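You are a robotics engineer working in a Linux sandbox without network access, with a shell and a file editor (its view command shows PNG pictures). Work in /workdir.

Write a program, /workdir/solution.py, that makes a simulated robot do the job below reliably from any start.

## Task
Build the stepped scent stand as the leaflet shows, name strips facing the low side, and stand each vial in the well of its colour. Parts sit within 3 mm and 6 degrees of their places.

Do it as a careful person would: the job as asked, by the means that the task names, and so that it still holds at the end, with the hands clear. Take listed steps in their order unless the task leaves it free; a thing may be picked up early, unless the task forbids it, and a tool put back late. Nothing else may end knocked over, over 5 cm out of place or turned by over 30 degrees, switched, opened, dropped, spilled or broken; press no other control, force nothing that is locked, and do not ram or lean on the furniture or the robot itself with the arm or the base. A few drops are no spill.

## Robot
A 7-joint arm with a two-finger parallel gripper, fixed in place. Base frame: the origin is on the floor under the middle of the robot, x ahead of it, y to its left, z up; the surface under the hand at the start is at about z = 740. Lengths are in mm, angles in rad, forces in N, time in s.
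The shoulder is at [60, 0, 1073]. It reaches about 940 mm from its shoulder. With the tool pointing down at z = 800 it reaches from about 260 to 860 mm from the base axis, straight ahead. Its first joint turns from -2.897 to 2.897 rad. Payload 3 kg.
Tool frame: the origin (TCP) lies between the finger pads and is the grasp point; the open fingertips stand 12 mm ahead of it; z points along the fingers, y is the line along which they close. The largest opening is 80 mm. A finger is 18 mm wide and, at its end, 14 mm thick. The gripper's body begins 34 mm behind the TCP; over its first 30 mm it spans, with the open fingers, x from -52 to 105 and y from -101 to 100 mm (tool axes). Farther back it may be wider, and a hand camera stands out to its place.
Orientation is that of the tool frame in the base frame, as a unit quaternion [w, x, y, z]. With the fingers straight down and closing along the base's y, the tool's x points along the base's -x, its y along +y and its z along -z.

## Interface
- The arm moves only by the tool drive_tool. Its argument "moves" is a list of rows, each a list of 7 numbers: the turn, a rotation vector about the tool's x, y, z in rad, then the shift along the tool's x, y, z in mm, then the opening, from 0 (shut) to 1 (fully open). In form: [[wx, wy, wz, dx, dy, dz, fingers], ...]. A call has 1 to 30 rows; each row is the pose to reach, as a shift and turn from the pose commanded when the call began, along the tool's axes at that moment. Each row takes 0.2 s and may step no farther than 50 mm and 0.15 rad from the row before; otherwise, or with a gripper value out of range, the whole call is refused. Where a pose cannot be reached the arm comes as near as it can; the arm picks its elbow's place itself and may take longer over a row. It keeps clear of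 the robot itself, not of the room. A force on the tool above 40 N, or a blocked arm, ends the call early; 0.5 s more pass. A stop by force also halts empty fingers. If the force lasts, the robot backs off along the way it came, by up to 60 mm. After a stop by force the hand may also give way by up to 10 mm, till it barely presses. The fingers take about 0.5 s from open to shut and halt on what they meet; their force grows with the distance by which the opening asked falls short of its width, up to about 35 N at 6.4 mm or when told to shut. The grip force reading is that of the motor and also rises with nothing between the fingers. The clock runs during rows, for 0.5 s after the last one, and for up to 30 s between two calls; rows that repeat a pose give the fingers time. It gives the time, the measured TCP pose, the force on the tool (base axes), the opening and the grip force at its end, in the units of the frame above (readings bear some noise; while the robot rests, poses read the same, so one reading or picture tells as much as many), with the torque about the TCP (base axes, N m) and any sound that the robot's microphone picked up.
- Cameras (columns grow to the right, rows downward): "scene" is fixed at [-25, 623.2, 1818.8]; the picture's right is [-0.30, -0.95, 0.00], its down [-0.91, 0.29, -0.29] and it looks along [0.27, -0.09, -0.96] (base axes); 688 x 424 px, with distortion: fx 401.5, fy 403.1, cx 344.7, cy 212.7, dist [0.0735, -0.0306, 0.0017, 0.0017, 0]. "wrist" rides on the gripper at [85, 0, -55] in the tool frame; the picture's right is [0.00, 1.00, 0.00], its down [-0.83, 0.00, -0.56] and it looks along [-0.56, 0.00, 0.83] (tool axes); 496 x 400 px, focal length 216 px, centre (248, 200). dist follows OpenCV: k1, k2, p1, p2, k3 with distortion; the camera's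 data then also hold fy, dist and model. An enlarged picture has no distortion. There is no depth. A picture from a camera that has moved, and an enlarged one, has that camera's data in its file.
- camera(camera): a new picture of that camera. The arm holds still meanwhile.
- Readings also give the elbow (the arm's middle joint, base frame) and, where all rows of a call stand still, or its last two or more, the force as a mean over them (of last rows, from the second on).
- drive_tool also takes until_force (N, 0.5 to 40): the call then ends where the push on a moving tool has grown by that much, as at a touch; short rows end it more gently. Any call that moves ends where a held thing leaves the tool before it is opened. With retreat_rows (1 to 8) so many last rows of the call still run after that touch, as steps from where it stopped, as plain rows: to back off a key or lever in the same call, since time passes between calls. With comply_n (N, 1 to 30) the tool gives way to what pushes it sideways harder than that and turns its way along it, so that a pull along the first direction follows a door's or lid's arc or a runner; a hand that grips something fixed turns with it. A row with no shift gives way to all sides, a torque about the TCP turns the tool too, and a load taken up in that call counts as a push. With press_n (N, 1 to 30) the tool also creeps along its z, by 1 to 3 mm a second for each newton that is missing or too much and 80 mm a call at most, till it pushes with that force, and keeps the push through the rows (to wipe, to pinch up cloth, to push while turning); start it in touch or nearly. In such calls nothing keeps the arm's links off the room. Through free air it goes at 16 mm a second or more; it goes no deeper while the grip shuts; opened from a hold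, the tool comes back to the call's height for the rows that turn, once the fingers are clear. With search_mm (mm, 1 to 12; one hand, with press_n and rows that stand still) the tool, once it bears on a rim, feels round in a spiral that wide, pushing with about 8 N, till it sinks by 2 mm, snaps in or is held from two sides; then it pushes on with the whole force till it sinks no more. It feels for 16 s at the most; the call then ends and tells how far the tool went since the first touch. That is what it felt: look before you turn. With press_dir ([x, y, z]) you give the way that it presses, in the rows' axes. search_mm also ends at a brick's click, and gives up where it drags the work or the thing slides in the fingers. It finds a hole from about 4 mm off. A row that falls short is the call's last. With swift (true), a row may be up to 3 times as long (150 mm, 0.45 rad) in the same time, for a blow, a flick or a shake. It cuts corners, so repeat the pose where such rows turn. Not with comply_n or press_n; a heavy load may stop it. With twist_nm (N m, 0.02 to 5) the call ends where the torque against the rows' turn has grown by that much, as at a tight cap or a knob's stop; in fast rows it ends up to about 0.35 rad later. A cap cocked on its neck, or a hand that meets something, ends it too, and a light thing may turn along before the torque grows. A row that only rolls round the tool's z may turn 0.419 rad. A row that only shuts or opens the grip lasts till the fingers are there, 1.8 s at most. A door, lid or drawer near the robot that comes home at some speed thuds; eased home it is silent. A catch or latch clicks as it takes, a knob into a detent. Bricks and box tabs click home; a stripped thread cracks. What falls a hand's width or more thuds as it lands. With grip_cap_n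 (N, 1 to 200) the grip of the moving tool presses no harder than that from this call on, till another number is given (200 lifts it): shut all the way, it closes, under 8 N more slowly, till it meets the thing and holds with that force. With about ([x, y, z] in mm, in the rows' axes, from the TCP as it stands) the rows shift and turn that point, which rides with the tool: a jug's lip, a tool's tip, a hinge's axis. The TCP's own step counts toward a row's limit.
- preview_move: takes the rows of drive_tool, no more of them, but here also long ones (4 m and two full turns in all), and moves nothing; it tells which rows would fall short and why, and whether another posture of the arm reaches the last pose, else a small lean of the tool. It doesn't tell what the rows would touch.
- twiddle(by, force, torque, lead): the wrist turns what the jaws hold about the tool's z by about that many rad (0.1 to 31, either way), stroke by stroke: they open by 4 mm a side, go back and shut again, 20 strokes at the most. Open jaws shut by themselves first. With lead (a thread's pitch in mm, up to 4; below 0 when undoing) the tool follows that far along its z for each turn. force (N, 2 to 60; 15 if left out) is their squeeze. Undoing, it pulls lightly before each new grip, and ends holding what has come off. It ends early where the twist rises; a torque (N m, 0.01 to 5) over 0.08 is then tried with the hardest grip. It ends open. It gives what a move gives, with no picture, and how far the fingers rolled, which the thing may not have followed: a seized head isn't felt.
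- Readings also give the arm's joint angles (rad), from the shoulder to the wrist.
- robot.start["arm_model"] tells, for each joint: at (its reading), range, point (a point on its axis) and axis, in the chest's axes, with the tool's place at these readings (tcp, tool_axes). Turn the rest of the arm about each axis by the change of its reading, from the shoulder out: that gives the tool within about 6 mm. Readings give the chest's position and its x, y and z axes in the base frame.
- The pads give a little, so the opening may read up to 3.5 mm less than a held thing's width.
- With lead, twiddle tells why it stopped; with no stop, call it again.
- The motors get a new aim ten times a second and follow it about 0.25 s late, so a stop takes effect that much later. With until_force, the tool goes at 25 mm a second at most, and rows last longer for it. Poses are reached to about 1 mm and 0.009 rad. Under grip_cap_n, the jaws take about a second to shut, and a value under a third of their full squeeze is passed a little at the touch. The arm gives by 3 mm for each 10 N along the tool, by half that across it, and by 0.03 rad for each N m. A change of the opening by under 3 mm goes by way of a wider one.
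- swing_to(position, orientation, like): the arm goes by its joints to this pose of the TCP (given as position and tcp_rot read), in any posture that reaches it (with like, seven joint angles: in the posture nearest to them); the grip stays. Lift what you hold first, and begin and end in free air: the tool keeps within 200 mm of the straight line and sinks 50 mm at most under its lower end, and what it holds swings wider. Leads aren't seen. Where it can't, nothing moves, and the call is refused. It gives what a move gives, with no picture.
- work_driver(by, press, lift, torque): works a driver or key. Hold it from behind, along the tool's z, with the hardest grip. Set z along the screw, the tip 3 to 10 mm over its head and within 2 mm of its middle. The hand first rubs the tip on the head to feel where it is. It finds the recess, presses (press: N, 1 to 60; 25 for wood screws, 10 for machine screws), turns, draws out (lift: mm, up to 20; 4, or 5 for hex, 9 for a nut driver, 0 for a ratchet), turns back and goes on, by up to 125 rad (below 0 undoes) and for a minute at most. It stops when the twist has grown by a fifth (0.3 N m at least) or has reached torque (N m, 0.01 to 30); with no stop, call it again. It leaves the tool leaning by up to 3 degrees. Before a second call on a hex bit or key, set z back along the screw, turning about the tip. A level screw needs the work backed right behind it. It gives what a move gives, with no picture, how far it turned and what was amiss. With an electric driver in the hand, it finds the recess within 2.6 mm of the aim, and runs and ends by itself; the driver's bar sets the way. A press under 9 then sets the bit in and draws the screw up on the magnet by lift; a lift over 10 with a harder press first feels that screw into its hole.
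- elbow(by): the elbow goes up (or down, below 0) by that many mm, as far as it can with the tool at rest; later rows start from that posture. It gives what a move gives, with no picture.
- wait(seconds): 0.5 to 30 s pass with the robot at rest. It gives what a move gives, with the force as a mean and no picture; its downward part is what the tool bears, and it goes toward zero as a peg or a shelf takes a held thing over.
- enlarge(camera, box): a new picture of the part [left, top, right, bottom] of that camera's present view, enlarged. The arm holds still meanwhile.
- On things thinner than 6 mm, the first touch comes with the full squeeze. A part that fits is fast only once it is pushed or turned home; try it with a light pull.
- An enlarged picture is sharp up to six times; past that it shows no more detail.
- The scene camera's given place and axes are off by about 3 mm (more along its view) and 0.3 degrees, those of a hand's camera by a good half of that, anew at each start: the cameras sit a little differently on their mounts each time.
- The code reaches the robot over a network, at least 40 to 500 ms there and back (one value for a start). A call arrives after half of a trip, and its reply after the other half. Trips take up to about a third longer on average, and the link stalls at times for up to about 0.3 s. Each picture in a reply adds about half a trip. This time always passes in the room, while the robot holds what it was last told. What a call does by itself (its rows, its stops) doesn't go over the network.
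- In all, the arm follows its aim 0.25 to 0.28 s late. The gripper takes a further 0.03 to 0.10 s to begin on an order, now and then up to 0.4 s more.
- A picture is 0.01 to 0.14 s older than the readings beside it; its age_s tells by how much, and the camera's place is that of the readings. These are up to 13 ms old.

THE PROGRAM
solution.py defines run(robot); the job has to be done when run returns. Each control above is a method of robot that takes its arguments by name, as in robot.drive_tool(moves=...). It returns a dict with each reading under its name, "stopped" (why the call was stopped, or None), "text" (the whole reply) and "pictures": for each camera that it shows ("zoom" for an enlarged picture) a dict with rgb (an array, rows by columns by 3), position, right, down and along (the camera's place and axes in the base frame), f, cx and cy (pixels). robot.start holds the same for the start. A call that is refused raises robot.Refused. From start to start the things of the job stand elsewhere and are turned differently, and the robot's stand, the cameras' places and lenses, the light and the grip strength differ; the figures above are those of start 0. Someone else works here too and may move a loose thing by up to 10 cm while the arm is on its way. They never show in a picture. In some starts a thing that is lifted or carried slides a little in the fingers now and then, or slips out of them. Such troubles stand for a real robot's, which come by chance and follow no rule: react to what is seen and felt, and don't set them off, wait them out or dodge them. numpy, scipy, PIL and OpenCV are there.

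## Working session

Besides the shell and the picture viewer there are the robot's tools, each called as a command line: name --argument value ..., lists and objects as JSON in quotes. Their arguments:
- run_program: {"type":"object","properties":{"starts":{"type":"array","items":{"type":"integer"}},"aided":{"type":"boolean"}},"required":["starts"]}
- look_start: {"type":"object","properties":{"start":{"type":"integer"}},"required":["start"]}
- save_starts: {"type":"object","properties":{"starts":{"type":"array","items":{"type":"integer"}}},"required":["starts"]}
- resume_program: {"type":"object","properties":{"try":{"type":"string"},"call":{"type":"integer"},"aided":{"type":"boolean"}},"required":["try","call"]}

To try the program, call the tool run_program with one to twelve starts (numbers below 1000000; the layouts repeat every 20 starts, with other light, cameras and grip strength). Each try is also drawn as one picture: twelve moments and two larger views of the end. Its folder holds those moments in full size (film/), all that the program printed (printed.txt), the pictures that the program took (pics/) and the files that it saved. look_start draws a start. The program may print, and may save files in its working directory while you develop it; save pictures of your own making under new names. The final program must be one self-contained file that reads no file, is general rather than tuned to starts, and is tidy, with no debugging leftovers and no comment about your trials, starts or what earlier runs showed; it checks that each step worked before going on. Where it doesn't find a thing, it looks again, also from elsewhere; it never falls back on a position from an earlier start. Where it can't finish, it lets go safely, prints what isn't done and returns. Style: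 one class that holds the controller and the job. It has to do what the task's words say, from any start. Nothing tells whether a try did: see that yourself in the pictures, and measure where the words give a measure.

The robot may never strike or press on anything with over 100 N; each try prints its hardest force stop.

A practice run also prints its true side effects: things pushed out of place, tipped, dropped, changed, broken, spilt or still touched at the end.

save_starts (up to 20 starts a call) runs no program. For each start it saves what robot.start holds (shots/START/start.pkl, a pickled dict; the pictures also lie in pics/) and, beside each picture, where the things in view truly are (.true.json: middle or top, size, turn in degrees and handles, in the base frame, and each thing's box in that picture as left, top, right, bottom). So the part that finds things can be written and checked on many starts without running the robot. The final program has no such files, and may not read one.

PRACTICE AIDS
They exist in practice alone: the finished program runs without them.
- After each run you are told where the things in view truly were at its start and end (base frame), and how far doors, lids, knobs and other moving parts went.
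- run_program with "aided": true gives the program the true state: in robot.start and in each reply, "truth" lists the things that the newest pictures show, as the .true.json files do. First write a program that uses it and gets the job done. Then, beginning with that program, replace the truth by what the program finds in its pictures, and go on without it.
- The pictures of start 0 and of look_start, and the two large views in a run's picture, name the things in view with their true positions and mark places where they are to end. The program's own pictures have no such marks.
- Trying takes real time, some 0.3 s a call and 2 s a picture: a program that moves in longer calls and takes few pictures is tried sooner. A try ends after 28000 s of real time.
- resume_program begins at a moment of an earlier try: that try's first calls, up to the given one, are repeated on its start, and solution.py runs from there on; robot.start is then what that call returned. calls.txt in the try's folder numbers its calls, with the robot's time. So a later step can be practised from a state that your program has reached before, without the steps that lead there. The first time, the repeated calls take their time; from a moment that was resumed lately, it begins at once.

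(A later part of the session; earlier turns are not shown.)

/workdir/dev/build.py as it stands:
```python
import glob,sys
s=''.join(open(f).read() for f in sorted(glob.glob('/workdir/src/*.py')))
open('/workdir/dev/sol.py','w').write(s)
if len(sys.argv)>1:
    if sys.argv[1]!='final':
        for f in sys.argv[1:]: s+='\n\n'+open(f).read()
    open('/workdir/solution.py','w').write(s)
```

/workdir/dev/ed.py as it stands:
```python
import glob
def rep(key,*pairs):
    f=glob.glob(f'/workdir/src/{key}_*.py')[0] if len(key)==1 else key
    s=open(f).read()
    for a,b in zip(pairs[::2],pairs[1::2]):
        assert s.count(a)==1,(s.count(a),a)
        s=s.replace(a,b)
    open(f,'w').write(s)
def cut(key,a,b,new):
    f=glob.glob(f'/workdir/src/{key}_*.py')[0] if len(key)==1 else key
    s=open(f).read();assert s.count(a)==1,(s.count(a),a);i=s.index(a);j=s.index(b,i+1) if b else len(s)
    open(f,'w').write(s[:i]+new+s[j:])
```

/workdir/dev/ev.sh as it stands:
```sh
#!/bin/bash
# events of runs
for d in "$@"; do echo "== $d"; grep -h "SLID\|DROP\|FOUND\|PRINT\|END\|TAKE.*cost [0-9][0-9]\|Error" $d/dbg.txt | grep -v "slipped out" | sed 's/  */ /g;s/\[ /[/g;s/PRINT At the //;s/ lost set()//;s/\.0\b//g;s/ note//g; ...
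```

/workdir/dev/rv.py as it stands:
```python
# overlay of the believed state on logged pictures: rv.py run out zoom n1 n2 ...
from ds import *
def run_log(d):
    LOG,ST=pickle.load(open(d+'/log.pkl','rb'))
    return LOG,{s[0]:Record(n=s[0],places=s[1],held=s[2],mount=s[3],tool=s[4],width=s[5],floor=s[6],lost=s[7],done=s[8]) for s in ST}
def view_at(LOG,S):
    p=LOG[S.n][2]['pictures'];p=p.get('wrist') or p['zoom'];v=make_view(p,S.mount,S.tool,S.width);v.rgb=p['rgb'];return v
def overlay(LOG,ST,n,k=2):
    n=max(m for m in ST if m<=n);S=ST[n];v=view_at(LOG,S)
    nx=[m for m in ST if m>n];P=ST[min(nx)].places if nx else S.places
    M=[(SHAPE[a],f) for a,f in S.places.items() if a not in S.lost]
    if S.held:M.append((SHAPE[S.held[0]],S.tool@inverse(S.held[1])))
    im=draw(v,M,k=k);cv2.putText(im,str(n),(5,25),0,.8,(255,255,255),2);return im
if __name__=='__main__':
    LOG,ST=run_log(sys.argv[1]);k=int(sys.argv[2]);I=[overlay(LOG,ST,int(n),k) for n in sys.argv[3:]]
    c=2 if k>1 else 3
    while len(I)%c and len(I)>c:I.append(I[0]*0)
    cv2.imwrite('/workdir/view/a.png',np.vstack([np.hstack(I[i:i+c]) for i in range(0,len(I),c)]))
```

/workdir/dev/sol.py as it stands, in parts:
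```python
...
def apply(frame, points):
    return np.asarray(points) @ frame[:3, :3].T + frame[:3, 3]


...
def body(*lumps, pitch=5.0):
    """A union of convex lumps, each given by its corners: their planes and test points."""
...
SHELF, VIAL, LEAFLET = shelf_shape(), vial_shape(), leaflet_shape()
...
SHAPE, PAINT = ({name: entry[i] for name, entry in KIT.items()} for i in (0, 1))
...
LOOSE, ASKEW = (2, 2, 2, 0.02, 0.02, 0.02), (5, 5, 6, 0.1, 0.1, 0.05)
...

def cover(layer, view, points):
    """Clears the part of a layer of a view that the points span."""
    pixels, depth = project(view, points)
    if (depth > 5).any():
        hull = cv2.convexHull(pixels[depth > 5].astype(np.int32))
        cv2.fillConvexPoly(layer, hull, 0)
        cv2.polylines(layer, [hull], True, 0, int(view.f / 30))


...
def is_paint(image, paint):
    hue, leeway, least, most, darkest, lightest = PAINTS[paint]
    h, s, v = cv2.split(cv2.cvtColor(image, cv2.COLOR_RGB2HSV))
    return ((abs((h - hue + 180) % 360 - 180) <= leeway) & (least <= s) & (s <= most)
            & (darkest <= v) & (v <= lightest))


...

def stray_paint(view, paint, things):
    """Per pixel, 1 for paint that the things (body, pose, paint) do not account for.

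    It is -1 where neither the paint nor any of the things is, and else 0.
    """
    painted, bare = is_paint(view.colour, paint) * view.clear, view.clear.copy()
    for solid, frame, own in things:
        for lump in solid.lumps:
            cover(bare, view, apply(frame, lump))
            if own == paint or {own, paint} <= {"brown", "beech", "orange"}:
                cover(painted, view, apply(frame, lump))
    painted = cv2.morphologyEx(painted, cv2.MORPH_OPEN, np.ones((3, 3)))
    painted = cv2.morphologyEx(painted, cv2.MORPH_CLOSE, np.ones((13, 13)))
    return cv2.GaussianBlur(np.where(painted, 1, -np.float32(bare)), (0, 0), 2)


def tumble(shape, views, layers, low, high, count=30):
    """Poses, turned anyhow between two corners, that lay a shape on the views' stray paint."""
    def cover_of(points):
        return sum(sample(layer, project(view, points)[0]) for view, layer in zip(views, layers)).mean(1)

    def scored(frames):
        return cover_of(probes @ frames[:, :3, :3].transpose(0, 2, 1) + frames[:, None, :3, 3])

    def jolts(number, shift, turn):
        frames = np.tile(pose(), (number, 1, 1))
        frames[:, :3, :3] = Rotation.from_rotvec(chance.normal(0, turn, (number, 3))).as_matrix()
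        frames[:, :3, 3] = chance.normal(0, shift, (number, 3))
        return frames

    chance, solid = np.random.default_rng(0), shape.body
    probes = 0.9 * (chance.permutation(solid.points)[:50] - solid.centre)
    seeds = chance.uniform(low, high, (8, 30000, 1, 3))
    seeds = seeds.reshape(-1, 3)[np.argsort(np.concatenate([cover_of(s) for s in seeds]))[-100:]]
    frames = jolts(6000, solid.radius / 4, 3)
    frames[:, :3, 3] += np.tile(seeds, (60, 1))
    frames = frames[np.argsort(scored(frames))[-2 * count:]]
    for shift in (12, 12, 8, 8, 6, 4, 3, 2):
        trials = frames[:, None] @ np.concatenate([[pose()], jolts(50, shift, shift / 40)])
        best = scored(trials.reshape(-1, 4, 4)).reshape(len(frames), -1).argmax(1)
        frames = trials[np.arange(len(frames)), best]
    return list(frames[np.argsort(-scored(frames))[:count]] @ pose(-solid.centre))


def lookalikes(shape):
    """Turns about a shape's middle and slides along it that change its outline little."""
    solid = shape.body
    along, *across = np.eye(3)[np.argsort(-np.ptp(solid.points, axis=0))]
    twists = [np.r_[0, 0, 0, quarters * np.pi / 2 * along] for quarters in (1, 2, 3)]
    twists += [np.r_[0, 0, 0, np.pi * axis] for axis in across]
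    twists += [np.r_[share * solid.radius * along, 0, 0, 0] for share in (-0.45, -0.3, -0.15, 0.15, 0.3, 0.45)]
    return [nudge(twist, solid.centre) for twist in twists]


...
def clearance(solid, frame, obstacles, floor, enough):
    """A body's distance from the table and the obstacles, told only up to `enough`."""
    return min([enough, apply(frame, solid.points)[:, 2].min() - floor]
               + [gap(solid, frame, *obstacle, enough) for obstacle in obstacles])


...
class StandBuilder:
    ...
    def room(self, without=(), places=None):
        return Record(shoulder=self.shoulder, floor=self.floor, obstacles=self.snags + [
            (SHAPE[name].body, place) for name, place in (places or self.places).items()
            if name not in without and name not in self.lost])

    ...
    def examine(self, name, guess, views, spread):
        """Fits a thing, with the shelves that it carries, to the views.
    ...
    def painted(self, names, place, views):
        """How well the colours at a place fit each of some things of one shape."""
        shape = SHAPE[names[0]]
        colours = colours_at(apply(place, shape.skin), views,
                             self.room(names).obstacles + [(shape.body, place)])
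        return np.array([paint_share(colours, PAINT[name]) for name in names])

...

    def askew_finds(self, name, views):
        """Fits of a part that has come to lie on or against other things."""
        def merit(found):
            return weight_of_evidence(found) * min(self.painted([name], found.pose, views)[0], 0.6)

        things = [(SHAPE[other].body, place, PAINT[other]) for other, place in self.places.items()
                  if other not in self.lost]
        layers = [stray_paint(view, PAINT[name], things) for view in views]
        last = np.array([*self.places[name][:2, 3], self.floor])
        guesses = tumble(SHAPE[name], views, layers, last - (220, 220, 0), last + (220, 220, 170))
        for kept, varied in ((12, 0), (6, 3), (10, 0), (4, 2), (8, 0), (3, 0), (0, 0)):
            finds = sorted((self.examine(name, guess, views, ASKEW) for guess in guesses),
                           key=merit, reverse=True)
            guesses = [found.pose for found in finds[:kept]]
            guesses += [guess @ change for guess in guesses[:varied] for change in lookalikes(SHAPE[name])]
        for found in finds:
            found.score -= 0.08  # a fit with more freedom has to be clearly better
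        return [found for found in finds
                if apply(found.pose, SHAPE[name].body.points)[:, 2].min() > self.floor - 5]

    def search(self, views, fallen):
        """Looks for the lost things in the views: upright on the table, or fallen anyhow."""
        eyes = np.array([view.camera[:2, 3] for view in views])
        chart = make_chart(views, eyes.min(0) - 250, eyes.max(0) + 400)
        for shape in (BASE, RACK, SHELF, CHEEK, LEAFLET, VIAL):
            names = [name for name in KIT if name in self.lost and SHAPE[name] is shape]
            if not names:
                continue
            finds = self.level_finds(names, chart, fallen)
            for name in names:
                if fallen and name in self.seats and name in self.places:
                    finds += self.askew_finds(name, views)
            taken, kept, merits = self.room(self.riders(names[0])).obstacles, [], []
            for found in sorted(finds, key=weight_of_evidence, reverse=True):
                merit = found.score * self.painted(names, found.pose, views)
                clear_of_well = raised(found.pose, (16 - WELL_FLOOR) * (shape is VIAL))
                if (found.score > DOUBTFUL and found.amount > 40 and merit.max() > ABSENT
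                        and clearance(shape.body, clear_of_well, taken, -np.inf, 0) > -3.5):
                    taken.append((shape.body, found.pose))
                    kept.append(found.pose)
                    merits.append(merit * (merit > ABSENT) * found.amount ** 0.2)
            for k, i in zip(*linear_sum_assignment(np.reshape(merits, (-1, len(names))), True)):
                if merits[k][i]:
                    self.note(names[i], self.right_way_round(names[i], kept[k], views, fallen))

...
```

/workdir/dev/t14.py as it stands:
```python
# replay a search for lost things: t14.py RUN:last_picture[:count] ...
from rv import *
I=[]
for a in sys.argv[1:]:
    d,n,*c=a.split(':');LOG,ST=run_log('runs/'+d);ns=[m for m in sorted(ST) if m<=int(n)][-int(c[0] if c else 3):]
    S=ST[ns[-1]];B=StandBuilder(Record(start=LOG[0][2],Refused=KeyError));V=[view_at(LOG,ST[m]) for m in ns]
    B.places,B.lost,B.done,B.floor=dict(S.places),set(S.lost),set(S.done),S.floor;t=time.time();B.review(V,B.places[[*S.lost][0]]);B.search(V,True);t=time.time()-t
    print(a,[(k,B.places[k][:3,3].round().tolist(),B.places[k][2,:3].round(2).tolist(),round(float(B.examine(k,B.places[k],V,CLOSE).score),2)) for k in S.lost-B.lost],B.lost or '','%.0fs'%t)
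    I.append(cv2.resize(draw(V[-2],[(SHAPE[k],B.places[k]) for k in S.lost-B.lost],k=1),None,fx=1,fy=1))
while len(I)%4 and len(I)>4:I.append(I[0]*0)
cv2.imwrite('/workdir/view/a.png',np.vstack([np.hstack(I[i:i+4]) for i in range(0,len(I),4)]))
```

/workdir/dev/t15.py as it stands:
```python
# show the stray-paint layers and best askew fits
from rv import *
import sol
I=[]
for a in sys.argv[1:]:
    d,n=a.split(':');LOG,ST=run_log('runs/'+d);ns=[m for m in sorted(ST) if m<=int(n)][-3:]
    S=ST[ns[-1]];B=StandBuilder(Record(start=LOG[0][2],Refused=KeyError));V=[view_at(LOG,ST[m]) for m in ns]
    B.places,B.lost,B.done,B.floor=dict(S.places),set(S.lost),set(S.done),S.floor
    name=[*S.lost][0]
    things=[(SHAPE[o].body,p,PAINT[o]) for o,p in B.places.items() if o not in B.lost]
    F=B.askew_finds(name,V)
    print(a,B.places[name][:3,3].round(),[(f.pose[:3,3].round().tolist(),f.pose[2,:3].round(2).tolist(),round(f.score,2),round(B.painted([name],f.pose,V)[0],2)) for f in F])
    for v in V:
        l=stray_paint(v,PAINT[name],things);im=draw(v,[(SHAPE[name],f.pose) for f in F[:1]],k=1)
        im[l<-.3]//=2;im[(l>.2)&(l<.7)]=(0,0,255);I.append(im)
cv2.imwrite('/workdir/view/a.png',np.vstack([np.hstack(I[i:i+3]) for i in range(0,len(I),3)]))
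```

View /workdir/view/a.png

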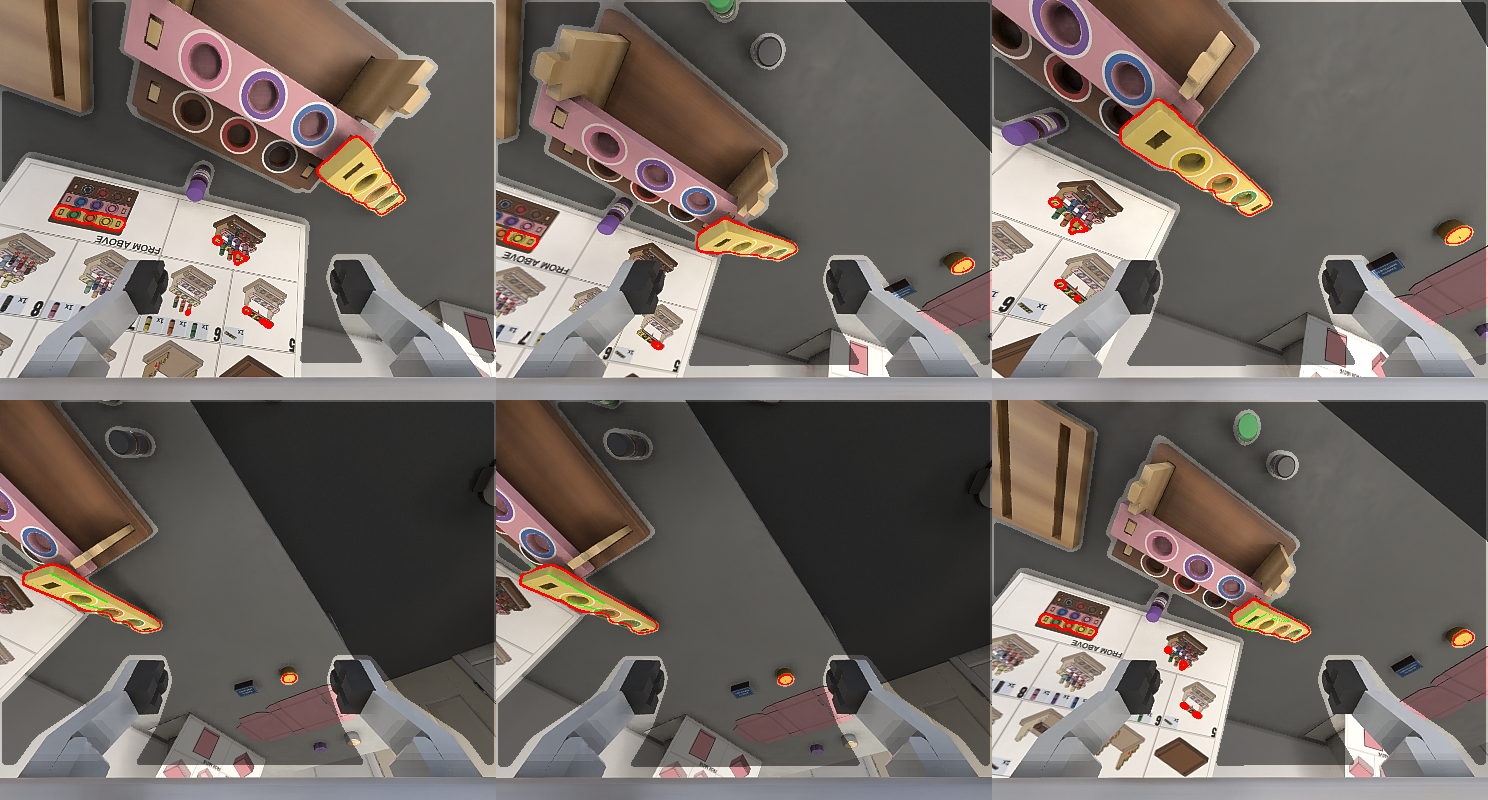

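```bash
cd /workdir/dev; export OMP_NUM_THREADS=1; cat > /tmp/e3.py <<'E'
from ed import *
rep('d','''    It is -1 where neither the paint nor any of the things is, and else 0.
''','''    It is -1 where neither the paint nor any of the things is, and -0.5 on the things.
''','''np.where(painted, 1, -np.float32(bare))''','''np.where(painted, 1, np.float32(bare + view.clear) / -2)''',
'''        return cover_of(probes @ frames[:, :3, :3].transpose(0, 2, 1) + frames[:, None, :3, 3])
''','''        points = probes @ frames[:, :3, :3].transpose(0, 2, 1) + frames[:, None, :3, 3]
        return cover_of(points) - (low[2] - points[..., 2].min(1)).clip(0) / 20
''')
cut('f','    def askew_finds','    def search','''    def askew_finds(self, name, views):
        """Fits of a part that has come to lie on or against other things."""
        def merit(found):
            sunk = -clearance(shape.body, found.pose, self.room().obstacles, self.floor, 0)
            paint = self.painted([name], found.pose, views)[0]
            return found.score * found.amount ** 0.5 * min(paint, 0.6) / (1 + (sunk / 15) ** 2)

        shape, last = SHAPE[name], np.array([*self.places[name][:2, 3], self.floor])
        things = [(SHAPE[other].body, place, PAINT[other]) for other, place in self.places.items()
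                  if other not in self.lost]
        layers = [stray_paint(view, PAINT[name], things) for view in views]
        guesses = tumble(shape, views, layers, last - (220, 220, 0), last + (220, 220, 170))
        for kept, varied in ((12, 0), (6, 3), (10, 0), (4, 2), (8, 0), (3, 0), (0, 0)):
            finds = sorted((self.examine(name, guess, views, ASKEW) for guess in guesses),
                           key=merit, reverse=True)
            guesses = [found.pose for found in finds[:kept]]
            guesses += [guess @ change for guess in guesses[:varied] for change in lookalikes(shape)]
        for found in finds:
            found.score -= 0.1  # a fit with more freedom has to be clearly better
        return [found for found in finds
                if clearance(shape.body, found.pose, [], self.floor, 0) > -5]

''')
E
PYTHONPATH=. python3 /tmp/e3.py; cd ..;  python3 dev/build.py; python3 dev/t14.py 017_start44:{140,154,163,257,305,307,309,279} 017_start45:{150,194} 017_start46:{144,212}
```

```text
017_start44:140 [('base note shelf', [200.0, 705.0, 755.0], [-0.13, 0.04, 0.99], 0.73)]  9s
017_start44:154 [('base note shelf', [211.0, 747.0, 751.0], [-0.1, 0.02, 1.0], 0.73)]  9s
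017_start44:163 [('base note shelf', [211.0, 747.0, 751.0], [-0.1, 0.03, 0.99], 0.72)]  9s
017_start44:257 [('top note shelf', [178.0, 633.0, 794.0], [-0.49, 0.0, 0.87], 0.68)]  11s
017_start44:305 [('top note shelf', [201.0, 597.0, 836.0], [-0.69, -0.01, -0.72], 0.61)]  9s
017_start44:307 [('top note shelf', [177.0, 646.0, 816.0], [-0.48, -0.45, -0.75], 0.26)]  8s
017_start44:309 [('top note shelf', [197.0, 571.0, 882.0], [-0.68, -0.36, -0.64], 0.41)]  7s
017_start44:279 [('top note shelf', [203.0, 571.0, 865.0], [0.6, -0.11, -0.79], 0.71)]  6s
017_start45:150 [('orange vial', [445.0, 341.0, 740.0], [0.0, -0.0, 1.0], 0.63)]  5s
017_start45:194 [('green vial', [621.0, 265.0, 751.0], [-1.0, -0.0, -0.0], 0.59)]  4s
017_start46:144 [('heart note shelf', [314.0, 677.0, 781.0], [-0.07, -0.95, -0.29], 0.19)]  8s
017_start46:212 [('top note shelf', [256.0, 566.0, 740.0], [-0.0, 0.0, 1.0], 0.71)]  8s
```

```bash
cd /workdir/dev; export OMP_NUM_THREADS=1; cat > /tmp/e3.py <<'E'
from ed import *
rep('d','''def lookalikes(''','''def overlap(shape, frame, views, layers):
    """How far a shape's silhouettes coincide with the patches of stray paint that they touch."""
    both, either = 0, 1
    for view, layer in zip(views, layers):
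        beside = view.clear.copy()
        for lump in shape.body.lumps:
            cover(beside, view, apply(frame, lump), margin=1)
        shadow = view.clear > beside
        if shadow.any():
            patches = cv2.connectedComponents(np.uint8(layer > 0))[1]
            paint = np.isin(patches, np.unique(patches[shadow])) & (patches > 0)
            both, either = both + np.sum(paint & shadow), either + np.sum(paint | shadow)
    return both / either


def lookalikes(''','def cover(layer, view, points):','def cover(layer, view, points, margin=7):','int(view.f / 30))','margin)')
rep('f','''            paint = self.painted([name], found.pose, views)[0]
            return found.score * found.amount ** 0.5 * min(paint, 0.6) / (1 + (sunk / 15) ** 2)
''','''            found.overlap = overlap(shape, found.pose, views, layers)
            return found.score * found.amount ** 0.5 * found.overlap / (1 + (sunk / 15) ** 2)
''','def askew_finds(self, name, views):','def askew_finds(self, name, views, level):',
'''        for kept, varied''','''        guesses += [found.pose for found in sorted(level, key=merit)[-5:]]
        for kept, varied''','self.askew_finds(name, views)','self.askew_finds(name, views, finds)')
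E
PYTHONPATH=. python3 /tmp/e3.py; cd ..; sed -i 's/askew_finds(name,V)/askew_finds(name,V,[])/; s/round(B.painted(\[name\],f.pose,V)\[0\],2)) for f in F\]/round(f.overlap,2),round(f.amount)) for f in F[:1]]/' dev/t15.py; python3 dev/build.py; (python3 dev/t15.py 017_start44:{140,257,305,307,309,279} 017_start45:{150,194} 017_start46:{212,144} | sed 's/np.float64//g') & python3 dev/t14.py 017_start46:144 017_start44:{305,309}:14; wait; python3 dev/t15.py 017_start46:144 >/dev/null
```

```text
017_start44:140 [225. 668. 867.] [([200.0, 705.0, 755.0], [0.13, -0.04, 0.99], (0.63), (0.87), 907)]
017_start44:257 [204. 542. 908.] [([178.0, 633.0, 794.0], [0.49, -0.0, 0.87], (0.57), (0.95), 752)]
017_start44:305 [204. 542. 908.] [([172.0, 636.0, 805.0], [-0.48, 0.45, 0.76], (0.4), (0.49), 637)]
017_start44:307 [204. 542. 908.] [([165.0, 626.0, 815.0], [0.58, -0.3, 0.75], (0.36), (0.51), 374)]
017_start44:309 [204. 542. 908.] [([184.0, 556.0, 880.0], [0.67, -0.39, 0.64], (0.62), (0.55), 188)]
017_start44:279 [204. 542. 908.] [([208.0, 531.0, 872.0], [-0.56, 0.25, 0.79], (0.6), (0.73), 187)]
017_start45:150 [444. 320. 830.] [([446.0, 341.0, 739.0], [-0.0, -0.01, 1.0], (0.54), (0.67), 259)]
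017_start45:194 [646. 300. 889.] [([584.0, 224.0, 755.0], [-0.22, 0.1, 0.97], (0.16), (0.39), 128)]
017_start46:212 [329. 612. 740.] [([256.0, 565.0, 740.0], [0.0, 0.01, 1.0], (0.6), (0.88), 719)]
017_start46:144 [356. 623. 879.] [([313.0, 657.0, 752.0], [-0.07, 0.17, 0.98], (0.58), (0.87), 1000)]
017_start46:144 [('heart note shelf', [313.0, 657.0, 752.0], [-0.07, 0.17, 0.98], 0.68)]  9s
017_start44:305:14 [('top note shelf', [178.0, 633.0, 794.0], [-0.49, 0.0, 0.87], 0.69)]  26s
017_start44:309:14 [('top note shelf', [178.0, 633.0, 794.0], [-0.49, 0.0, 0.87], 0.69)]  26s
```

View /workdir/view/a.png

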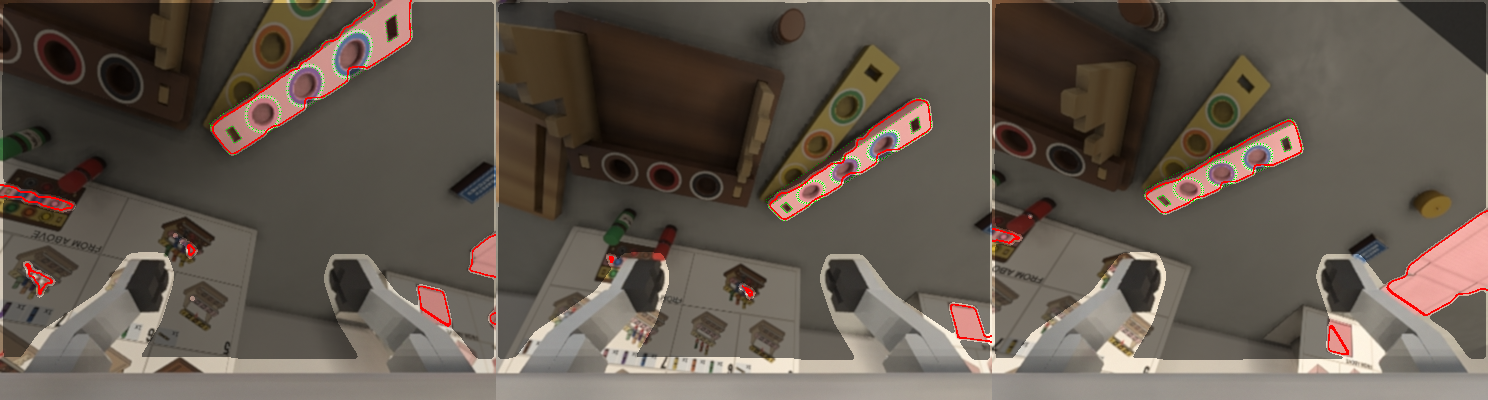

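```bash
cd /workdir/dev; export OMP_NUM_THREADS=1; cat > /tmp/e3.py <<'E'
from ed import *
cut('d','def stray_paint','def tumble','''def stray_paint(view, paint, things):
    """Per pixel, 1 for paint that the things (body, pose, paint) do not account for.

    Elsewhere it is 0 on things of a like colour, -0.5 on other things and -1 beside them.
    """
    telling, bare = view.clear.copy(), view.clear.copy()
    for solid, frame, own in things:
        for lump in solid.lumps:
            cover(bare, view, apply(frame, lump))
            if own == paint or {own, paint} <= {"brown", "beech", "orange"}:
                cover(telling, view, apply(frame, lump))
    painted = cv2.morphologyEx(is_paint(view.colour, paint) * telling, cv2.MORPH_OPEN, np.ones((3, 3)))
    painted = cv2.morphologyEx(painted, cv2.MORPH_CLOSE, np.ones((13, 13)))
    return cv2.GaussianBlur(np.where(painted, 1, np.float32(bare + telling) / -2), (0, 0), 2)


''')
rep('d','shadow = view.clear > beside','shadow = (view.clear > beside) & (abs(layer) > 0.02)','np.uint8(layer > 0)','np.uint8(layer > 0.02)')
rep('f','''        return [found for found in finds
                if clearance(shape.body, found.pose, [], self.floor, 0) > -5]''','''        return [found for found in finds if found.overlap > (0.45 if shape is VIAL else 0.72)
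                and clearance(shape.body, found.pose, [], self.floor, 0) > -5]''')
E
PYTHONPATH=. python3 /tmp/e3.py; cd ..; python3 dev/build.py dev/tail.py; (python3 dev/t14.py 017_start46:144 017_start44:{140,257}; python3 dev/t11.py runs/016_start{44,52}) & python3 dev/t8.py 4 6 12 19 5 7 10 13 14 15 18 > /tmp/o; wait; cat /tmp/o
```

```text
017_start46:144 [('heart note shelf', [313.0, 657.0, 752.0], [-0.07, 0.17, 0.98], 0.68)]  9s
017_start44:140 [('base note shelf', [200.0, 705.0, 755.0], [-0.13, 0.04, 0.99], 0.73)]  9s
017_start44:257 [('top note shelf', [178.0, 633.0, 794.0], [-0.49, 0.0, 0.87], 0.68)]  10s
44  err 1.4 yellow vial leaf [1.1] | low 0.53 0.99 purple vial | paint 0.7 0.88 orange vial | false 0.93 0.44 rack 17s
52  err 1.0 second cheek leaf [9.3] | low 0.47 0.96 second cheek | paint 0.61 0.46 brown vial | false 0.67 0.54 rack 18s
4 top:17/10 7+10s
6 PARK-bro:0/0 6+11s
12 PARK-top:2/0 PARK-pin:25/50 PARK-blu:0/5 fir:31/40 sec:8/20 10+15s
19 PARK-bro:16/30 sec:10/10 blu:15/40 8+11s
5 top:12/0 yel:13/40 9+10s
7  6+9s
10  4+7s
13 top:8/0 5+8s
14  4+7s
15  5+9s
18 fir:9/30 top:10/20 15+9s
```

run_program --starts '[64,66,72,79,65,67,70,73]'

```text
start 64: the program ran to its end; ended at 755 s after 500 calls; force stops 0; side effects: none; picture: runs/018_start64/film.png
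truly, at the start (base frame, mm): slotted base middle [259.0, 484.0, 751.0], turned -51.0 degrees; stepped cheek middle [417.0, 349.0, 799.0], turned -45.0 degrees; stepped cheek middle [462.0, 303.0, 799.0], turned -45.0 degrees; base note shelf middle [148.0, 761.0, 748.0], turned 46.0 degrees; brown scent vial middle [203.0, 299.0, 772.0], turned -162.0 degrees; red scent vial middle [278.0, 275.0, 772.0], turned 104.0 degrees; black scent vial middle [126.0, 405.0, 772.0], turned 141.0 degrees; heart note shelf middle [29.0, 778.0, 748.0], turned 65.0 degrees; pink scent vial middle [546.0, 293.0, 772.0], turned -165.0 degrees; purple scent vial middle [376.0, 554.0, 772.0], turned -47.0 degrees; blue scent vial middle [342.0, 223.0, 772.0], turned -101.0 degrees; top note shelf middle [123.0, 618.0, 748.0], turned 47.0 degrees; yellow scent vial middle [477.0, 243.0, 772.0], turned 155.0 degrees; orange scent vial middle [255.0, 228.0, 772.0], turned 6.0 degrees; green scent vial middle [157.0, 359.0, 772.0], turned 149.0 degrees
truly, at the end (base frame, mm): slotted base middle [259.0, 484.0, 751.0], turned -51.0 degrees; stepped cheek middle [317.0, 412.0, 805.0], turned 129.0 degrees; stepped cheek middle [202.0, 555.0, 805.0], turned 129.0 degrees; base note shelf middle [298.0, 515.0, 784.0], turned 129.0 degrees; brown scent vial middle [331.0, 474.0, 813.0], turned 132.0 degrees; red scent vial middle [298.0, 514.0, 813.0], turned 176.0 degrees; black scent vial middle [266.0, 554.0, 813.0], turned -14.0 degrees; heart note shelf middle [260.0, 484.0, 818.0], turned 129.0 degrees; pink scent vial middle [292.0, 444.0, 847.0], turned -157.0 degrees; purple scent vial middle [260.0, 484.0, 847.0], turned -67.0 degrees; blue scent vial middle [227.0, 525.0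, 847.0], turned 104.0 degrees; top note shelf middle [221.0, 452.0, 852.0], turned 129.0 degrees; yellow scent vial middle [254.0, 412.0, 881.0], turned -166.0 degrees; orange scent vial middle [220.0, 452.0, 881.0], turned 46.0 degrees; green scent vial middle [188.0, 493.0, 881.0], turned 156.0 degrees; cheek rack middle [440.0, 325.0, 749.0], turned -45.0 degrees
At the top note shelf: the top note shelf does not go in.
At the top note shelf: the top note shelf does not go in.
At the top note shelf: the top note shelf does not go in.
At the top note shelf: there is no room to set the top note shelf down.
At the top note shelf: the top note shelf is not seen as it was set down.
At the red vial: the grasp no longer suits the red vial.
The stand is built and filled.

start 66: the program ran to its end; ended at 790 s after 439 calls; force stops 0; side effects: none; picture: runs/018_start66/film.png
truly, at the start (base frame, mm): slotted base middle [472.0, 501.0, 751.0], turned -45.0 degrees; stepped cheek middle [674.0, 448.0, 799.0], turned -61.0 degrees; stepped cheek middle [705.0, 392.0, 799.0], turned -61.0 degrees; base note shelf middle [278.0, 712.0, 748.0], turned 38.0 degrees; brown scent vial middle [314.0, 485.0, 772.0], turned -132.0 degrees; red scent vial middle [601.0, 630.0, 772.0], turned 136.0 degrees; black scent vial middle [755.0, 332.0, 772.0], turned 10.0 degrees; heart note shelf middle [164.0, 739.0, 748.0], turned -148.0 degrees; pink scent vial middle [391.0, 336.0, 772.0], turned -168.0 degrees; purple scent vial middle [527.0, 314.0, 772.0], turned 108.0 degrees; blue scent vial middle [584.0, 229.0, 772.0], turned -92.0 degrees; top note shelf middle [328.0, 614.0, 748.0], turned -151.0 degrees; yellow scent vial middle [574.0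, 125.0, 772.0], turned -25.0 degrees; orange scent vial middle [648.0, 178.0, 772.0], turned 7.0 degrees; green scent vial middle [636.0, 567.0, 772.0], turned -103.0 degrees; cheek rack middle [689.0, 420.0, 749.0], turned -61.0 degrees
truly, at the end (base frame, mm): slotted base middle [472.0, 501.0, 751.0], turned -45.0 degrees; stepped cheek middle [538.0, 436.0, 805.0], turned 135.0 degrees; stepped cheek middle [408.0, 566.0, 805.0], turned 135.0 degrees; base note shelf middle [508.0, 536.0, 784.0], turned 135.0 degrees; brown scent vial middle [544.0, 499.0, 813.0], turned -41.0 degrees; red scent vial middle [507.0, 536.0, 813.0], turned -44.0 degrees; black scent vial middle [470.0, 573.0, 813.0], turned -157.0 degrees; heart note shelf middle [473.0, 501.0, 818.0], turned 135.0 degrees; pink scent vial middle [511.0, 465.0, 847.0], turned -168.0 degrees; purple scent vial middle [474.0, 501.0, 847.0], turned 79.0 degrees; blue scent vial middle [437.0, 538.0, 847.0], turned -77.0 degrees; top note shelf middle [438.0, 466.0, 852.0], turned 135.0 degrees; yellow scent vial middle [475.0, 430.0, 881.0], turned 5.0 degrees; orange scent vial middle [438.0, 466.0, 881.0], turned 36.0 degrees; green scent vial middle [401.0, 503.0, 881.0], turned -87.0 degrees; leaflet middle [663.0, 753.0, 873.0], turned -47.0 degrees
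truly, parts that move: gift box right front ear turns from 90 (shut) to 0 (open) degrees: 0 at the start, 0 to 0 on the way, 0 at the end
At the second cheek: the second cheek does not go in.
The stand is built and filled.

start 72: the program ran to its end; ended at 981 s after 422 calls; force stops 0; side effects: none; picture: runs/018_start72/film.png
truly, at the start (base frame, mm): slotted base middle [402.0, 570.0, 751.0], turned 87.0 degrees; stepped cheek middle [582.0, 662.0, 799.0], turned 1.0 degrees; stepped cheek middle [646.0, 663.0, 799.0], turned 1.0 degrees; base note shelf middle [174.0, 544.0, 748.0], turned -97.0 degrees; brown scent vial middle [648.0, 421.0, 772.0], turned 85.0 degrees; red scent vial middle [654.0, 474.0, 772.0], turned -20.0 degrees; black scent vial middle [527.0, 464.0, 772.0], turned 96.0 degrees; heart note shelf middle [-4.0, 505.0, 748.0], turned 76.0 degrees; pink scent vial middle [520.0, 768.0, 772.0], turned 159.0 degrees; purple scent vial middle [385.0, 725.0, 772.0], turned 169.0 degrees; blue scent vial middle [640.0, 523.0, 772.0], turned -121.0 degrees; top note shelf middle [260.0, 565.0, 748.0], turned -94.0 degrees; yellow scent vial middle [427.0, 402.0, 772.0], turned -70.0 degrees; orange scent vial middle [764.0, 441.0, 772.0], turned -11.0 degrees; green scent vial middle [331.0, 420.0, 772.0], turned 17.0 degrees
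truly, at the end (base frame, mm): slotted base middle [402.0, 570.0, 751.0], turned 87.0 degrees; stepped cheek middle [407.0, 662.0, 805.0], turned -93.0 degrees; stepped cheek middle [397.0, 478.0, 805.0], turned -93.0 degrees; base note shelf middle [353.0, 573.0, 784.0], turned -93.0 degrees; brown scent vial middle [648.0, 421.0, 772.0], turned 85.0 degrees; red scent vial middle [654.0, 474.0, 772.0], turned -20.0 degrees; black scent vial middle [527.0, 464.0, 772.0], turned 96.0 degrees; heart note shelf middle [402.0, 570.0, 818.0], turned -93.0 degrees; pink scent vial middle [520.0, 768.0, 772.0], turned 159.0 degrees; purple scent vial middle [401.0, 571.0, 847.0], turned -104.0 degrees; blue scent vial middle [399.0, 519.0, 847.0], turned 26.0 degrees; top note shelf middle [452.0, 567.0, 852.0], turned -93.0 degrees; yellow scent vial middle [455.0, 620.0, 881.0], turned -101.0 degrees; orange scent vial middle [453.0, 568.0, 881.0], turned 16.0 degrees; green scent vial middle [450.0, 516.0, 881.0], turned -3.0 degrees; cheek rack middle [614.0, 662.0, 749.0], turned 1.0 degrees
At the pink vial: the pink vial cannot be got at.
At the pink vial: the pink vial cannot be got at.
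At the pink vial: the pink vial cannot be got at.
At the pink vial: the pink vial cannot be got at.
At the pink vial: the pink vial cannot be got at.
At the pink vial: the pink vial cannot be got at.
At the pink vial: the pink vial cannot be got at.
At the pink vial: the pink vial cannot be got at.
At the pink vial: the pink vial cannot be got at.
At the pink vial: the pink vial cannot be got at.
At the pink vial: the pink vial cannot be got at.
At the pink vial: the pink vial cannot be got at.
Not done: pink vial, black vial, red vial, brown vial

start 79: the program ran to its end; ended at 653 s after 427 calls; force stops 0; side effects: none; picture: runs/018_start79/film.png
truly, at the start (base frame, mm): slotted base middle [693.0, 345.0, 751.0], turned -134.0 degrees; stepped cheek middle [787.0, 215.0, 799.0], turned -56.0 degrees; stepped cheek middle [823.0, 162.0, 799.0], turned -56.0 degrees; base note shelf middle [488.0, 484.0, 748.0], turned 57.0 degrees; brown scent vial middle [872.0, 326.0, 772.0], turned -26.0 degrees; red scent vial middle [882.0, 108.0, 772.0], turned 177.0 degrees; black scent vial middle [703.0, 84.0, 772.0], turned 164.0 degrees; heart note shelf middle [479.0, 664.0, 748.0], turned 52.0 degrees; pink scent vial middle [564.0, 169.0, 772.0], turned -6.0 degrees; purple scent vial middle [786.0, 25.0, 772.0], turned -118.0 degrees; blue scent vial middle [947.0, 79.0, 772.0], turned 52.0 degrees; top note shelf middle [572.0, 430.0, 748.0], turned 38.0 degrees; yellow scent vial middle [726.0, -2.0, 772.0], turned 30.0 degrees; orange scent vial middle [811.0, -45.0, 772.0], turned 79.0 degrees; green scent vial middle [666.0, 134.0, 772.0], turned 109.0 degrees
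truly, at the end (base frame, mm): slotted base middle [693.0, 345.0, 751.0], turned -134.0 degrees; stepped cheek middle [757.0, 411.0, 805.0], turned 46.0 degrees; stepped cheek middle [628.0, 279.0, 805.0], turned 46.0 degrees; base note shelf middle [728.0, 310.0, 784.0], turned 46.0 degrees; brown scent vial middle [691.0, 273.0, 813.0], turned -130.0 degrees; red scent vial middle [728.0, 311.0, 813.0], turned -48.0 degrees; black scent vial middle [764.0, 347.0, 813.0], turned -61.0 degrees; heart note shelf middle [693.0, 345.0, 818.0], turned 46.0 degrees; pink scent vial middle [657.0, 307.0, 847.0], turned -65.0 degrees; purple scent vial middle [694.0, 345.0, 847.0], turned -162.0 degrees; blue scent vial middle [730.0, 382.0, 847.0], turned 174.0 degrees; top note shelf middle [657.0, 380.0, 852.0], turned 45.0 degrees; yellow scent vial middle [621.0, 343.0, 881.0], turned 61.0 degrees; orange scent vial middle [657.0, 380.0, 881.0], turned 109.0 degrees; green scent vial middle [694.0, 418.0, 881.0], turned 124.0 degrees; leaflet middle [942.0, 447.0, 873.0], turned -45.0 degrees
The stand is built and filled.

start 65: the program ran to its end; ended at 712 s after 439 calls; force stops 0; side effects: none; picture: runs/018_start65/film.png
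truly, at the start (base frame, mm): slotted base middle [602.0, 417.0, 751.0], turned 145.0 degrees; stepped cheek middle [776.0, 307.0, 799.0], turned -27.0 degrees; stepped cheek middle [833.0, 278.0, 799.0], turned -27.0 degrees; base note shelf middle [356.0, 554.0, 748.0], turned -124.0 degrees; brown scent vial middle [543.0, 210.0, 772.0], turned -117.0 degrees; red scent vial middle [584.0, 94.0, 772.0], turned -81.0 degrees; black scent vial middle [655.0, 112.0, 772.0], turned 159.0 degrees; heart note shelf middle [276.0, 675.0, 748.0], turned -109.0 degrees; pink scent vial middle [842.0, 141.0, 772.0], turned -171.0 degrees; purple scent vial middle [497.0, 320.0, 772.0], turned -54.0 degrees; blue scent vial middle [659.0, 172.0, 772.0], turned -155.0 degrees; top note shelf middle [431.0, 504.0, 748.0], turned 42.0 degrees; yellow scent vial middle [916.0, 242.0, 772.0], turned 165.0 degrees; orange scent vial middle [447.0, 367.0, 772.0], turned -124.0 degrees; green scent vial middle [606.0, 203.0, 772.0], turned 86.0 degrees
truly, at the end (base frame, mm): slotted base middle [602.0, 417.0, 751.0], turned 145.0 degrees; stepped cheek middle [678.0, 365.0, 805.0], turned -35.0 degrees; stepped cheek middle [527.0, 470.0, 805.0], turned -35.0 degrees; base note shelf middle [574.0, 377.0, 784.0], turned -35.0 degrees; brown scent vial middle [532.0, 406.0, 813.0], turned 117.0 degrees; red scent vial middle [575.0, 377.0, 813.0], turned 170.0 degrees; black scent vial middle [617.0, 347.0, 813.0], turned 49.0 degrees; heart note shelf middle [603.0, 418.0, 818.0], turned -35.0 degrees; pink scent vial middle [560.0, 447.0, 847.0], turned -116.0 degrees; purple scent vial middle [603.0, 418.0, 847.0], turned 136.0 degrees; blue scent vial middle [645.0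, 388.0, 847.0], turned 81.0 degrees; top note shelf middle [631.0, 459.0, 852.0], turned -35.0 degrees; yellow scent vial middle [588.0, 489.0, 881.0], turned 84.0 degrees; orange scent vial middle [631.0, 459.0, 881.0], turned -129.0 degrees; green scent vial middle [674.0, 429.0, 881.0], turned 111.0 degrees; leaflet middle [736.0, 684.0, 873.0], turned -51.0 degrees
The stand is built and filled.

start 67: the program ran to its end; ended at 617 s after 399 calls; force stops 0; side effects: none; picture: runs/018_start67/film.png
truly, at the start (base frame, mm): slotted base middle [474.0, 317.0, 751.0], turned 36.0 degrees; stepped cheek middle [759.0, 247.0, 799.0], turned -36.0 degrees; stepped cheek middle [811.0, 209.0, 799.0], turned -36.0 degrees; base note shelf middle [351.0, 537.0, 748.0], turned 45.0 degrees; brown scent vial middle [683.0, 114.0, 772.0], turned -68.0 degrees; red scent vial middle [747.0, 80.0, 772.0], turned -35.0 degrees; black scent vial middle [590.0, 26.0, 772.0], turned 59.0 degrees; heart note shelf middle [272.0, 617.0, 748.0], turned -156.0 degrees; pink scent vial middle [664.0, 299.0, 772.0], turned 171.0 degrees; purple scent vial middle [551.0, 481.0, 772.0], turned 109.0 degrees; blue scent vial middle [709.0, 4.0, 772.0], turned 127.0 degrees; top note shelf middle [401.0, 458.0, 748.0], turned 43.0 degrees; yellow scent vial middle [587.0, 216.0, 772.0], turned 103.0 degrees; orange scent vial middle [898.0, 181.0, 772.0], turned 105.0 degrees; green scent vial middle [655.0, 442.0, 772.0], turned -60.0 degrees
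truly, at the end (base frame, mm): slotted base middle [475.0, 317.0, 751.0], turned 36.0 degrees; stepped cheek middle [400.0, 264.0, 805.0], turned 36.0 degrees; stepped cheek middle [549.0, 371.0, 805.0], turned 36.0 degrees; base note shelf middle [503.0, 277.0, 784.0], turned 36.0 degrees; brown scent vial middle [460.0, 247.0, 813.0], turned 57.0 degrees; red scent vial middle [503.0, 278.0, 813.0], turned 91.0 degrees; black scent vial middle [545.0, 308.0, 813.0], turned 20.0 degrees; heart note shelf middle [475.0, 317.0, 818.0], turned 36.0 degrees; pink scent vial middle [433.0, 287.0, 847.0], turned 86.0 degrees; purple scent vial middle [476.0, 317.0, 847.0], turned -66.0 degrees; blue scent vial middle [518.0, 347.0, 847.0], turned 73.0 degrees; top note shelf middle [446.0, 358.0, 852.0], turned 35.0 degrees; yellow scent vial middle [404.0, 328.0, 881.0], turned 138.0 degrees; orange scent vial middle [446.0, 358.0, 881.0], turned -70.0 degrees; green scent vial middle [489.0, 388.0, 881.0], turned -70.0 degrees; leaflet middle [764.0, 555.0, 873.0], turned -48.0 degrees
The stand is built and filled.

start 70: the program ran to its end; ended at 622 s after 392 calls; force stops 0; side effects: none; picture: runs/018_start70/film.png
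truly, at the start (base frame, mm): slotted base middle [324.0, 427.0, 751.0], turned 120.0 degrees; stepped cheek middle [590.0, 416.0, 799.0], turned -43.0 degrees; stepped cheek middle [637.0, 372.0, 799.0], turned -43.0 degrees; base note shelf middle [212.0, 690.0, 748.0], turned 48.0 degrees; brown scent vial middle [588.0, 163.0, 772.0], turned 34.0 degrees; red scent vial middle [542.0, 617.0, 772.0], turned 144.0 degrees; black scent vial middle [423.0, 267.0, 772.0], turned 172.0 degrees; heart note shelf middle [205.0, 830.0, 748.0], turned -138.0 degrees; pink scent vial middle [462.0, 609.0, 772.0], turned -43.0 degrees; purple scent vial middle [521.0, 442.0, 772.0], turned -36.0 degrees; blue scent vial middle [553.0, 203.0, 772.0], turned 107.0 degrees; top note shelf middle [251.0, 619.0, 748.0], turned 48.0 degrees; yellow scent vial middle [711.0, 352.0, 772.0], turned -95.0 degrees; orange scent vial middle [425.0, 201.0, 772.0], turned 156.0 degrees; green scent vial middle [507.0, 332.0, 772.0], turned 115.0 degrees
truly, at the end (base frame, mm): slotted base middle [324.0, 427.0, 751.0], turned 120.0 degrees; stepped cheek middle [370.0, 348.0, 805.0], turned 120.0 degrees; stepped cheek middle [277.0, 506.0, 805.0], turned 120.0 degrees; base note shelf middle [367.0, 452.0, 784.0], turned 120.0 degrees; brown scent vial middle [392.0, 407.0, 813.0], turned 66.0 degrees; red scent vial middle [366.0, 451.0, 813.0], turned -50.0 degrees; black scent vial middle [340.0, 496.0, 813.0], turned -158.0 degrees; heart note shelf middle [324.0, 427.0, 818.0], turned 120.0 degrees; pink scent vial middle [351.0, 382.0, 847.0], turned -71.0 degrees; purple scent vial middle [324.0, 428.0, 847.0], turned -50.0 degrees; blue scent vial middle [298.0, 473.0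, 847.0], turned 140.0 degrees; top note shelf middle [281.0, 402.0, 852.0], turned 120.0 degrees; yellow scent vial middle [307.0, 357.0, 881.0], turned -64.0 degrees; orange scent vial middle [281.0, 403.0, 881.0], turned -175.0 degrees; green scent vial middle [255.0, 448.0, 881.0], turned 144.0 degrees; cheek rack middle [613.0, 394.0, 749.0], turned -43.0 degrees
The stand is built and filled.

start 73: the program ran to its end; ended at 702 s after 416 calls; force stops 0; side effects: none; picture: runs/018_start73/film.png
truly, at the start (base frame, mm): slotted base middle [655.0, 245.0, 751.0], turned -97.0 degrees; stepped cheek middle [734.0, 34.0, 799.0], turned -83.0 degrees; stepped cheek middle [742.0, -29.0, 799.0], turned -83.0 degrees; base note shelf middle [650.0, 510.0, 748.0], turned 9.0 degrees; brown scent vial middle [635.0, -95.0, 772.0], turned -118.0 degrees; red scent vial middle [614.0, 32.0, 772.0], turned -166.0 degrees; black scent vial middle [480.0, 258.0, 772.0], turned 164.0 degrees; heart note shelf middle [620.0, 603.0, 748.0], turned -2.0 degrees; pink scent vial middle [517.0, 315.0, 772.0], turned 83.0 degrees; purple scent vial middle [482.0, 117.0, 772.0], turned 155.0 degrees; blue scent vial middle [549.0, 1.0, 772.0], turned 6.0 degrees; top note shelf middle [604.0, 415.0, 748.0], turned 0.0 degrees; yellow scent vial middle [830.0, 120.0, 772.0], turned 0.0 degrees; orange scent vial middle [571.0, -84.0, 772.0], turned 46.0 degrees; green scent vial middle [495.0, 24.0, 772.0], turned 65.0 degrees; cheek rack middle [738.0, 2.0, 749.0], turned -83.0 degrees
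truly, at the end (base frame, mm): slotted base middle [655.0, 245.0, 751.0], turned -97.0 degrees; stepped cheek middle [644.0, 154.0, 805.0], turned -97.0 degrees; stepped cheek middle [666.0, 337.0, 805.0], turned -97.0 degrees; base note shelf middle [606.0, 251.0, 784.0], turned -97.0 degrees; brown scent vial middle [613.0, 302.0, 813.0], turned 88.0 degrees; red scent vial middle [606.0, 252.0, 813.0], turned 53.0 degrees; black scent vial middle [600.0, 200.0, 813.0], turned -38.0 degrees; heart note shelf middle [655.0, 246.0, 818.0], turned -97.0 degrees; pink scent vial middle [661.0, 297.0, 847.0], turned -146.0 degrees; purple scent vial middle [655.0, 246.0, 847.0], turned -47.0 degrees; blue scent vial middle [649.0, 195.0, 847.0], turned -179.0 degrees; top note shelf middle [705.0, 240.0, 852.0], turned -97.0 degrees; yellow scent vial middle [712.0, 292.0, 881.0], turned 9.0 degrees; orange scent vial middle [706.0, 240.0, 881.0], turned 84.0 degrees; green scent vial middle [699.0, 189.0, 881.0], turned 88.0 degrees; leaflet middle [951.0, 369.0, 873.0], turned -92.0 degrees
The stand is built and filled.
```

```bash
cd /workdir; dev/ev.sh runs/018_*; cat dev/seg.sh; grep -n "PUT top\|TAKE top" runs/018_start64/dbg.txt
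```

```text
== runs/018_start64
137 TAKE top shelf cost 16.8 [-100.5 0. 14.5] tilt 10 10 open 68
152 SLID 0.92 184 [-6.2 -0. 8.5] [0.2 23.1 -0.1]
159 top shelf: the top shelf does not go in.
184 top shelf: there is no room to set the top shelf down.
199 top shelf: the top shelf is not seen as it was set down.
424 red vial: the grasp no longer suits the red vial.
500 PRINT The stand is built and filled.
500 END real 791 cpu 100
== runs/018_start65
241 TAKE yellow vial cost 13 [-1.9 0. 56.3] tilt 40 40 open 45
315 SLID 0.62 84 [3.7 -0.7 -0.7] [0.2 -6.2 -0. ]
439 PRINT The stand is built and filled.
439 END real 706 cpu 77
== runs/018_start66
81 second cheek: the second cheek does not go in.
439 PRINT The stand is built and filled.
439 END real 744 cpu 76
== runs/018_start67
399 PRINT The stand is built and filled.
399 END real 625 cpu 70
== runs/018_start70
392 PRINT The stand is built and filled.
392 END real 608 cpu 65
== runs/018_start72
78 TAKE second cheek cost 30.6 [0. -51.9 36.3] tilt 40 40 open 33
354 pink vial: the pink vial cannot be got at.
422 PRINT Not done: pink vial black vial red vial brown vial
422 END real 1075 cpu 425
== runs/018_start73
340 SLID 0.56 93 [3. 0.4 -2.2] [-0. -1.4 0. ]
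416 PRINT The stand is built and filled.
416 END real 667 cpu 69
== runs/018_start79
32 TAKE second cheek cost 10.3 [-0.5 50. 90. ] tilt 10 10 open 74
268 TAKE blue vial cost 15.5 [1.9 0. 56.3] tilt 40 40 open 45
427 PRINT The stand is built and filled.
427 END real 642 cpu 83
#!/bin/bash
awk -v a=$2 -v b=$3 '$1>=a&&$1<=b' runs/$1/dbg.txt | grep -v "${4:- ex review\|ex search\|fit <}" | sed -E "s/ +/ /g;s/q \[[^]]*\] //;s/, 'press_dir': \[[^]]*\]//;s/[',]//g;s/ \. drive//" | cut -c1-150
288:137 TAKE top note shelf  cost 16.8 [-100.5    0.    14.5] tilt 10 10 open 68
308:150 PUT top note shelf seat
339:159 PUT top note shelf seat
373:174 PUT top note shelf seat
403:184 PUT top note shelf seat
576:206 TAKE top note shelf  cost 4.5 [-30.5   0.   14.5] tilt 22 10 open 68
622:221 PUT top note shelf seat
```

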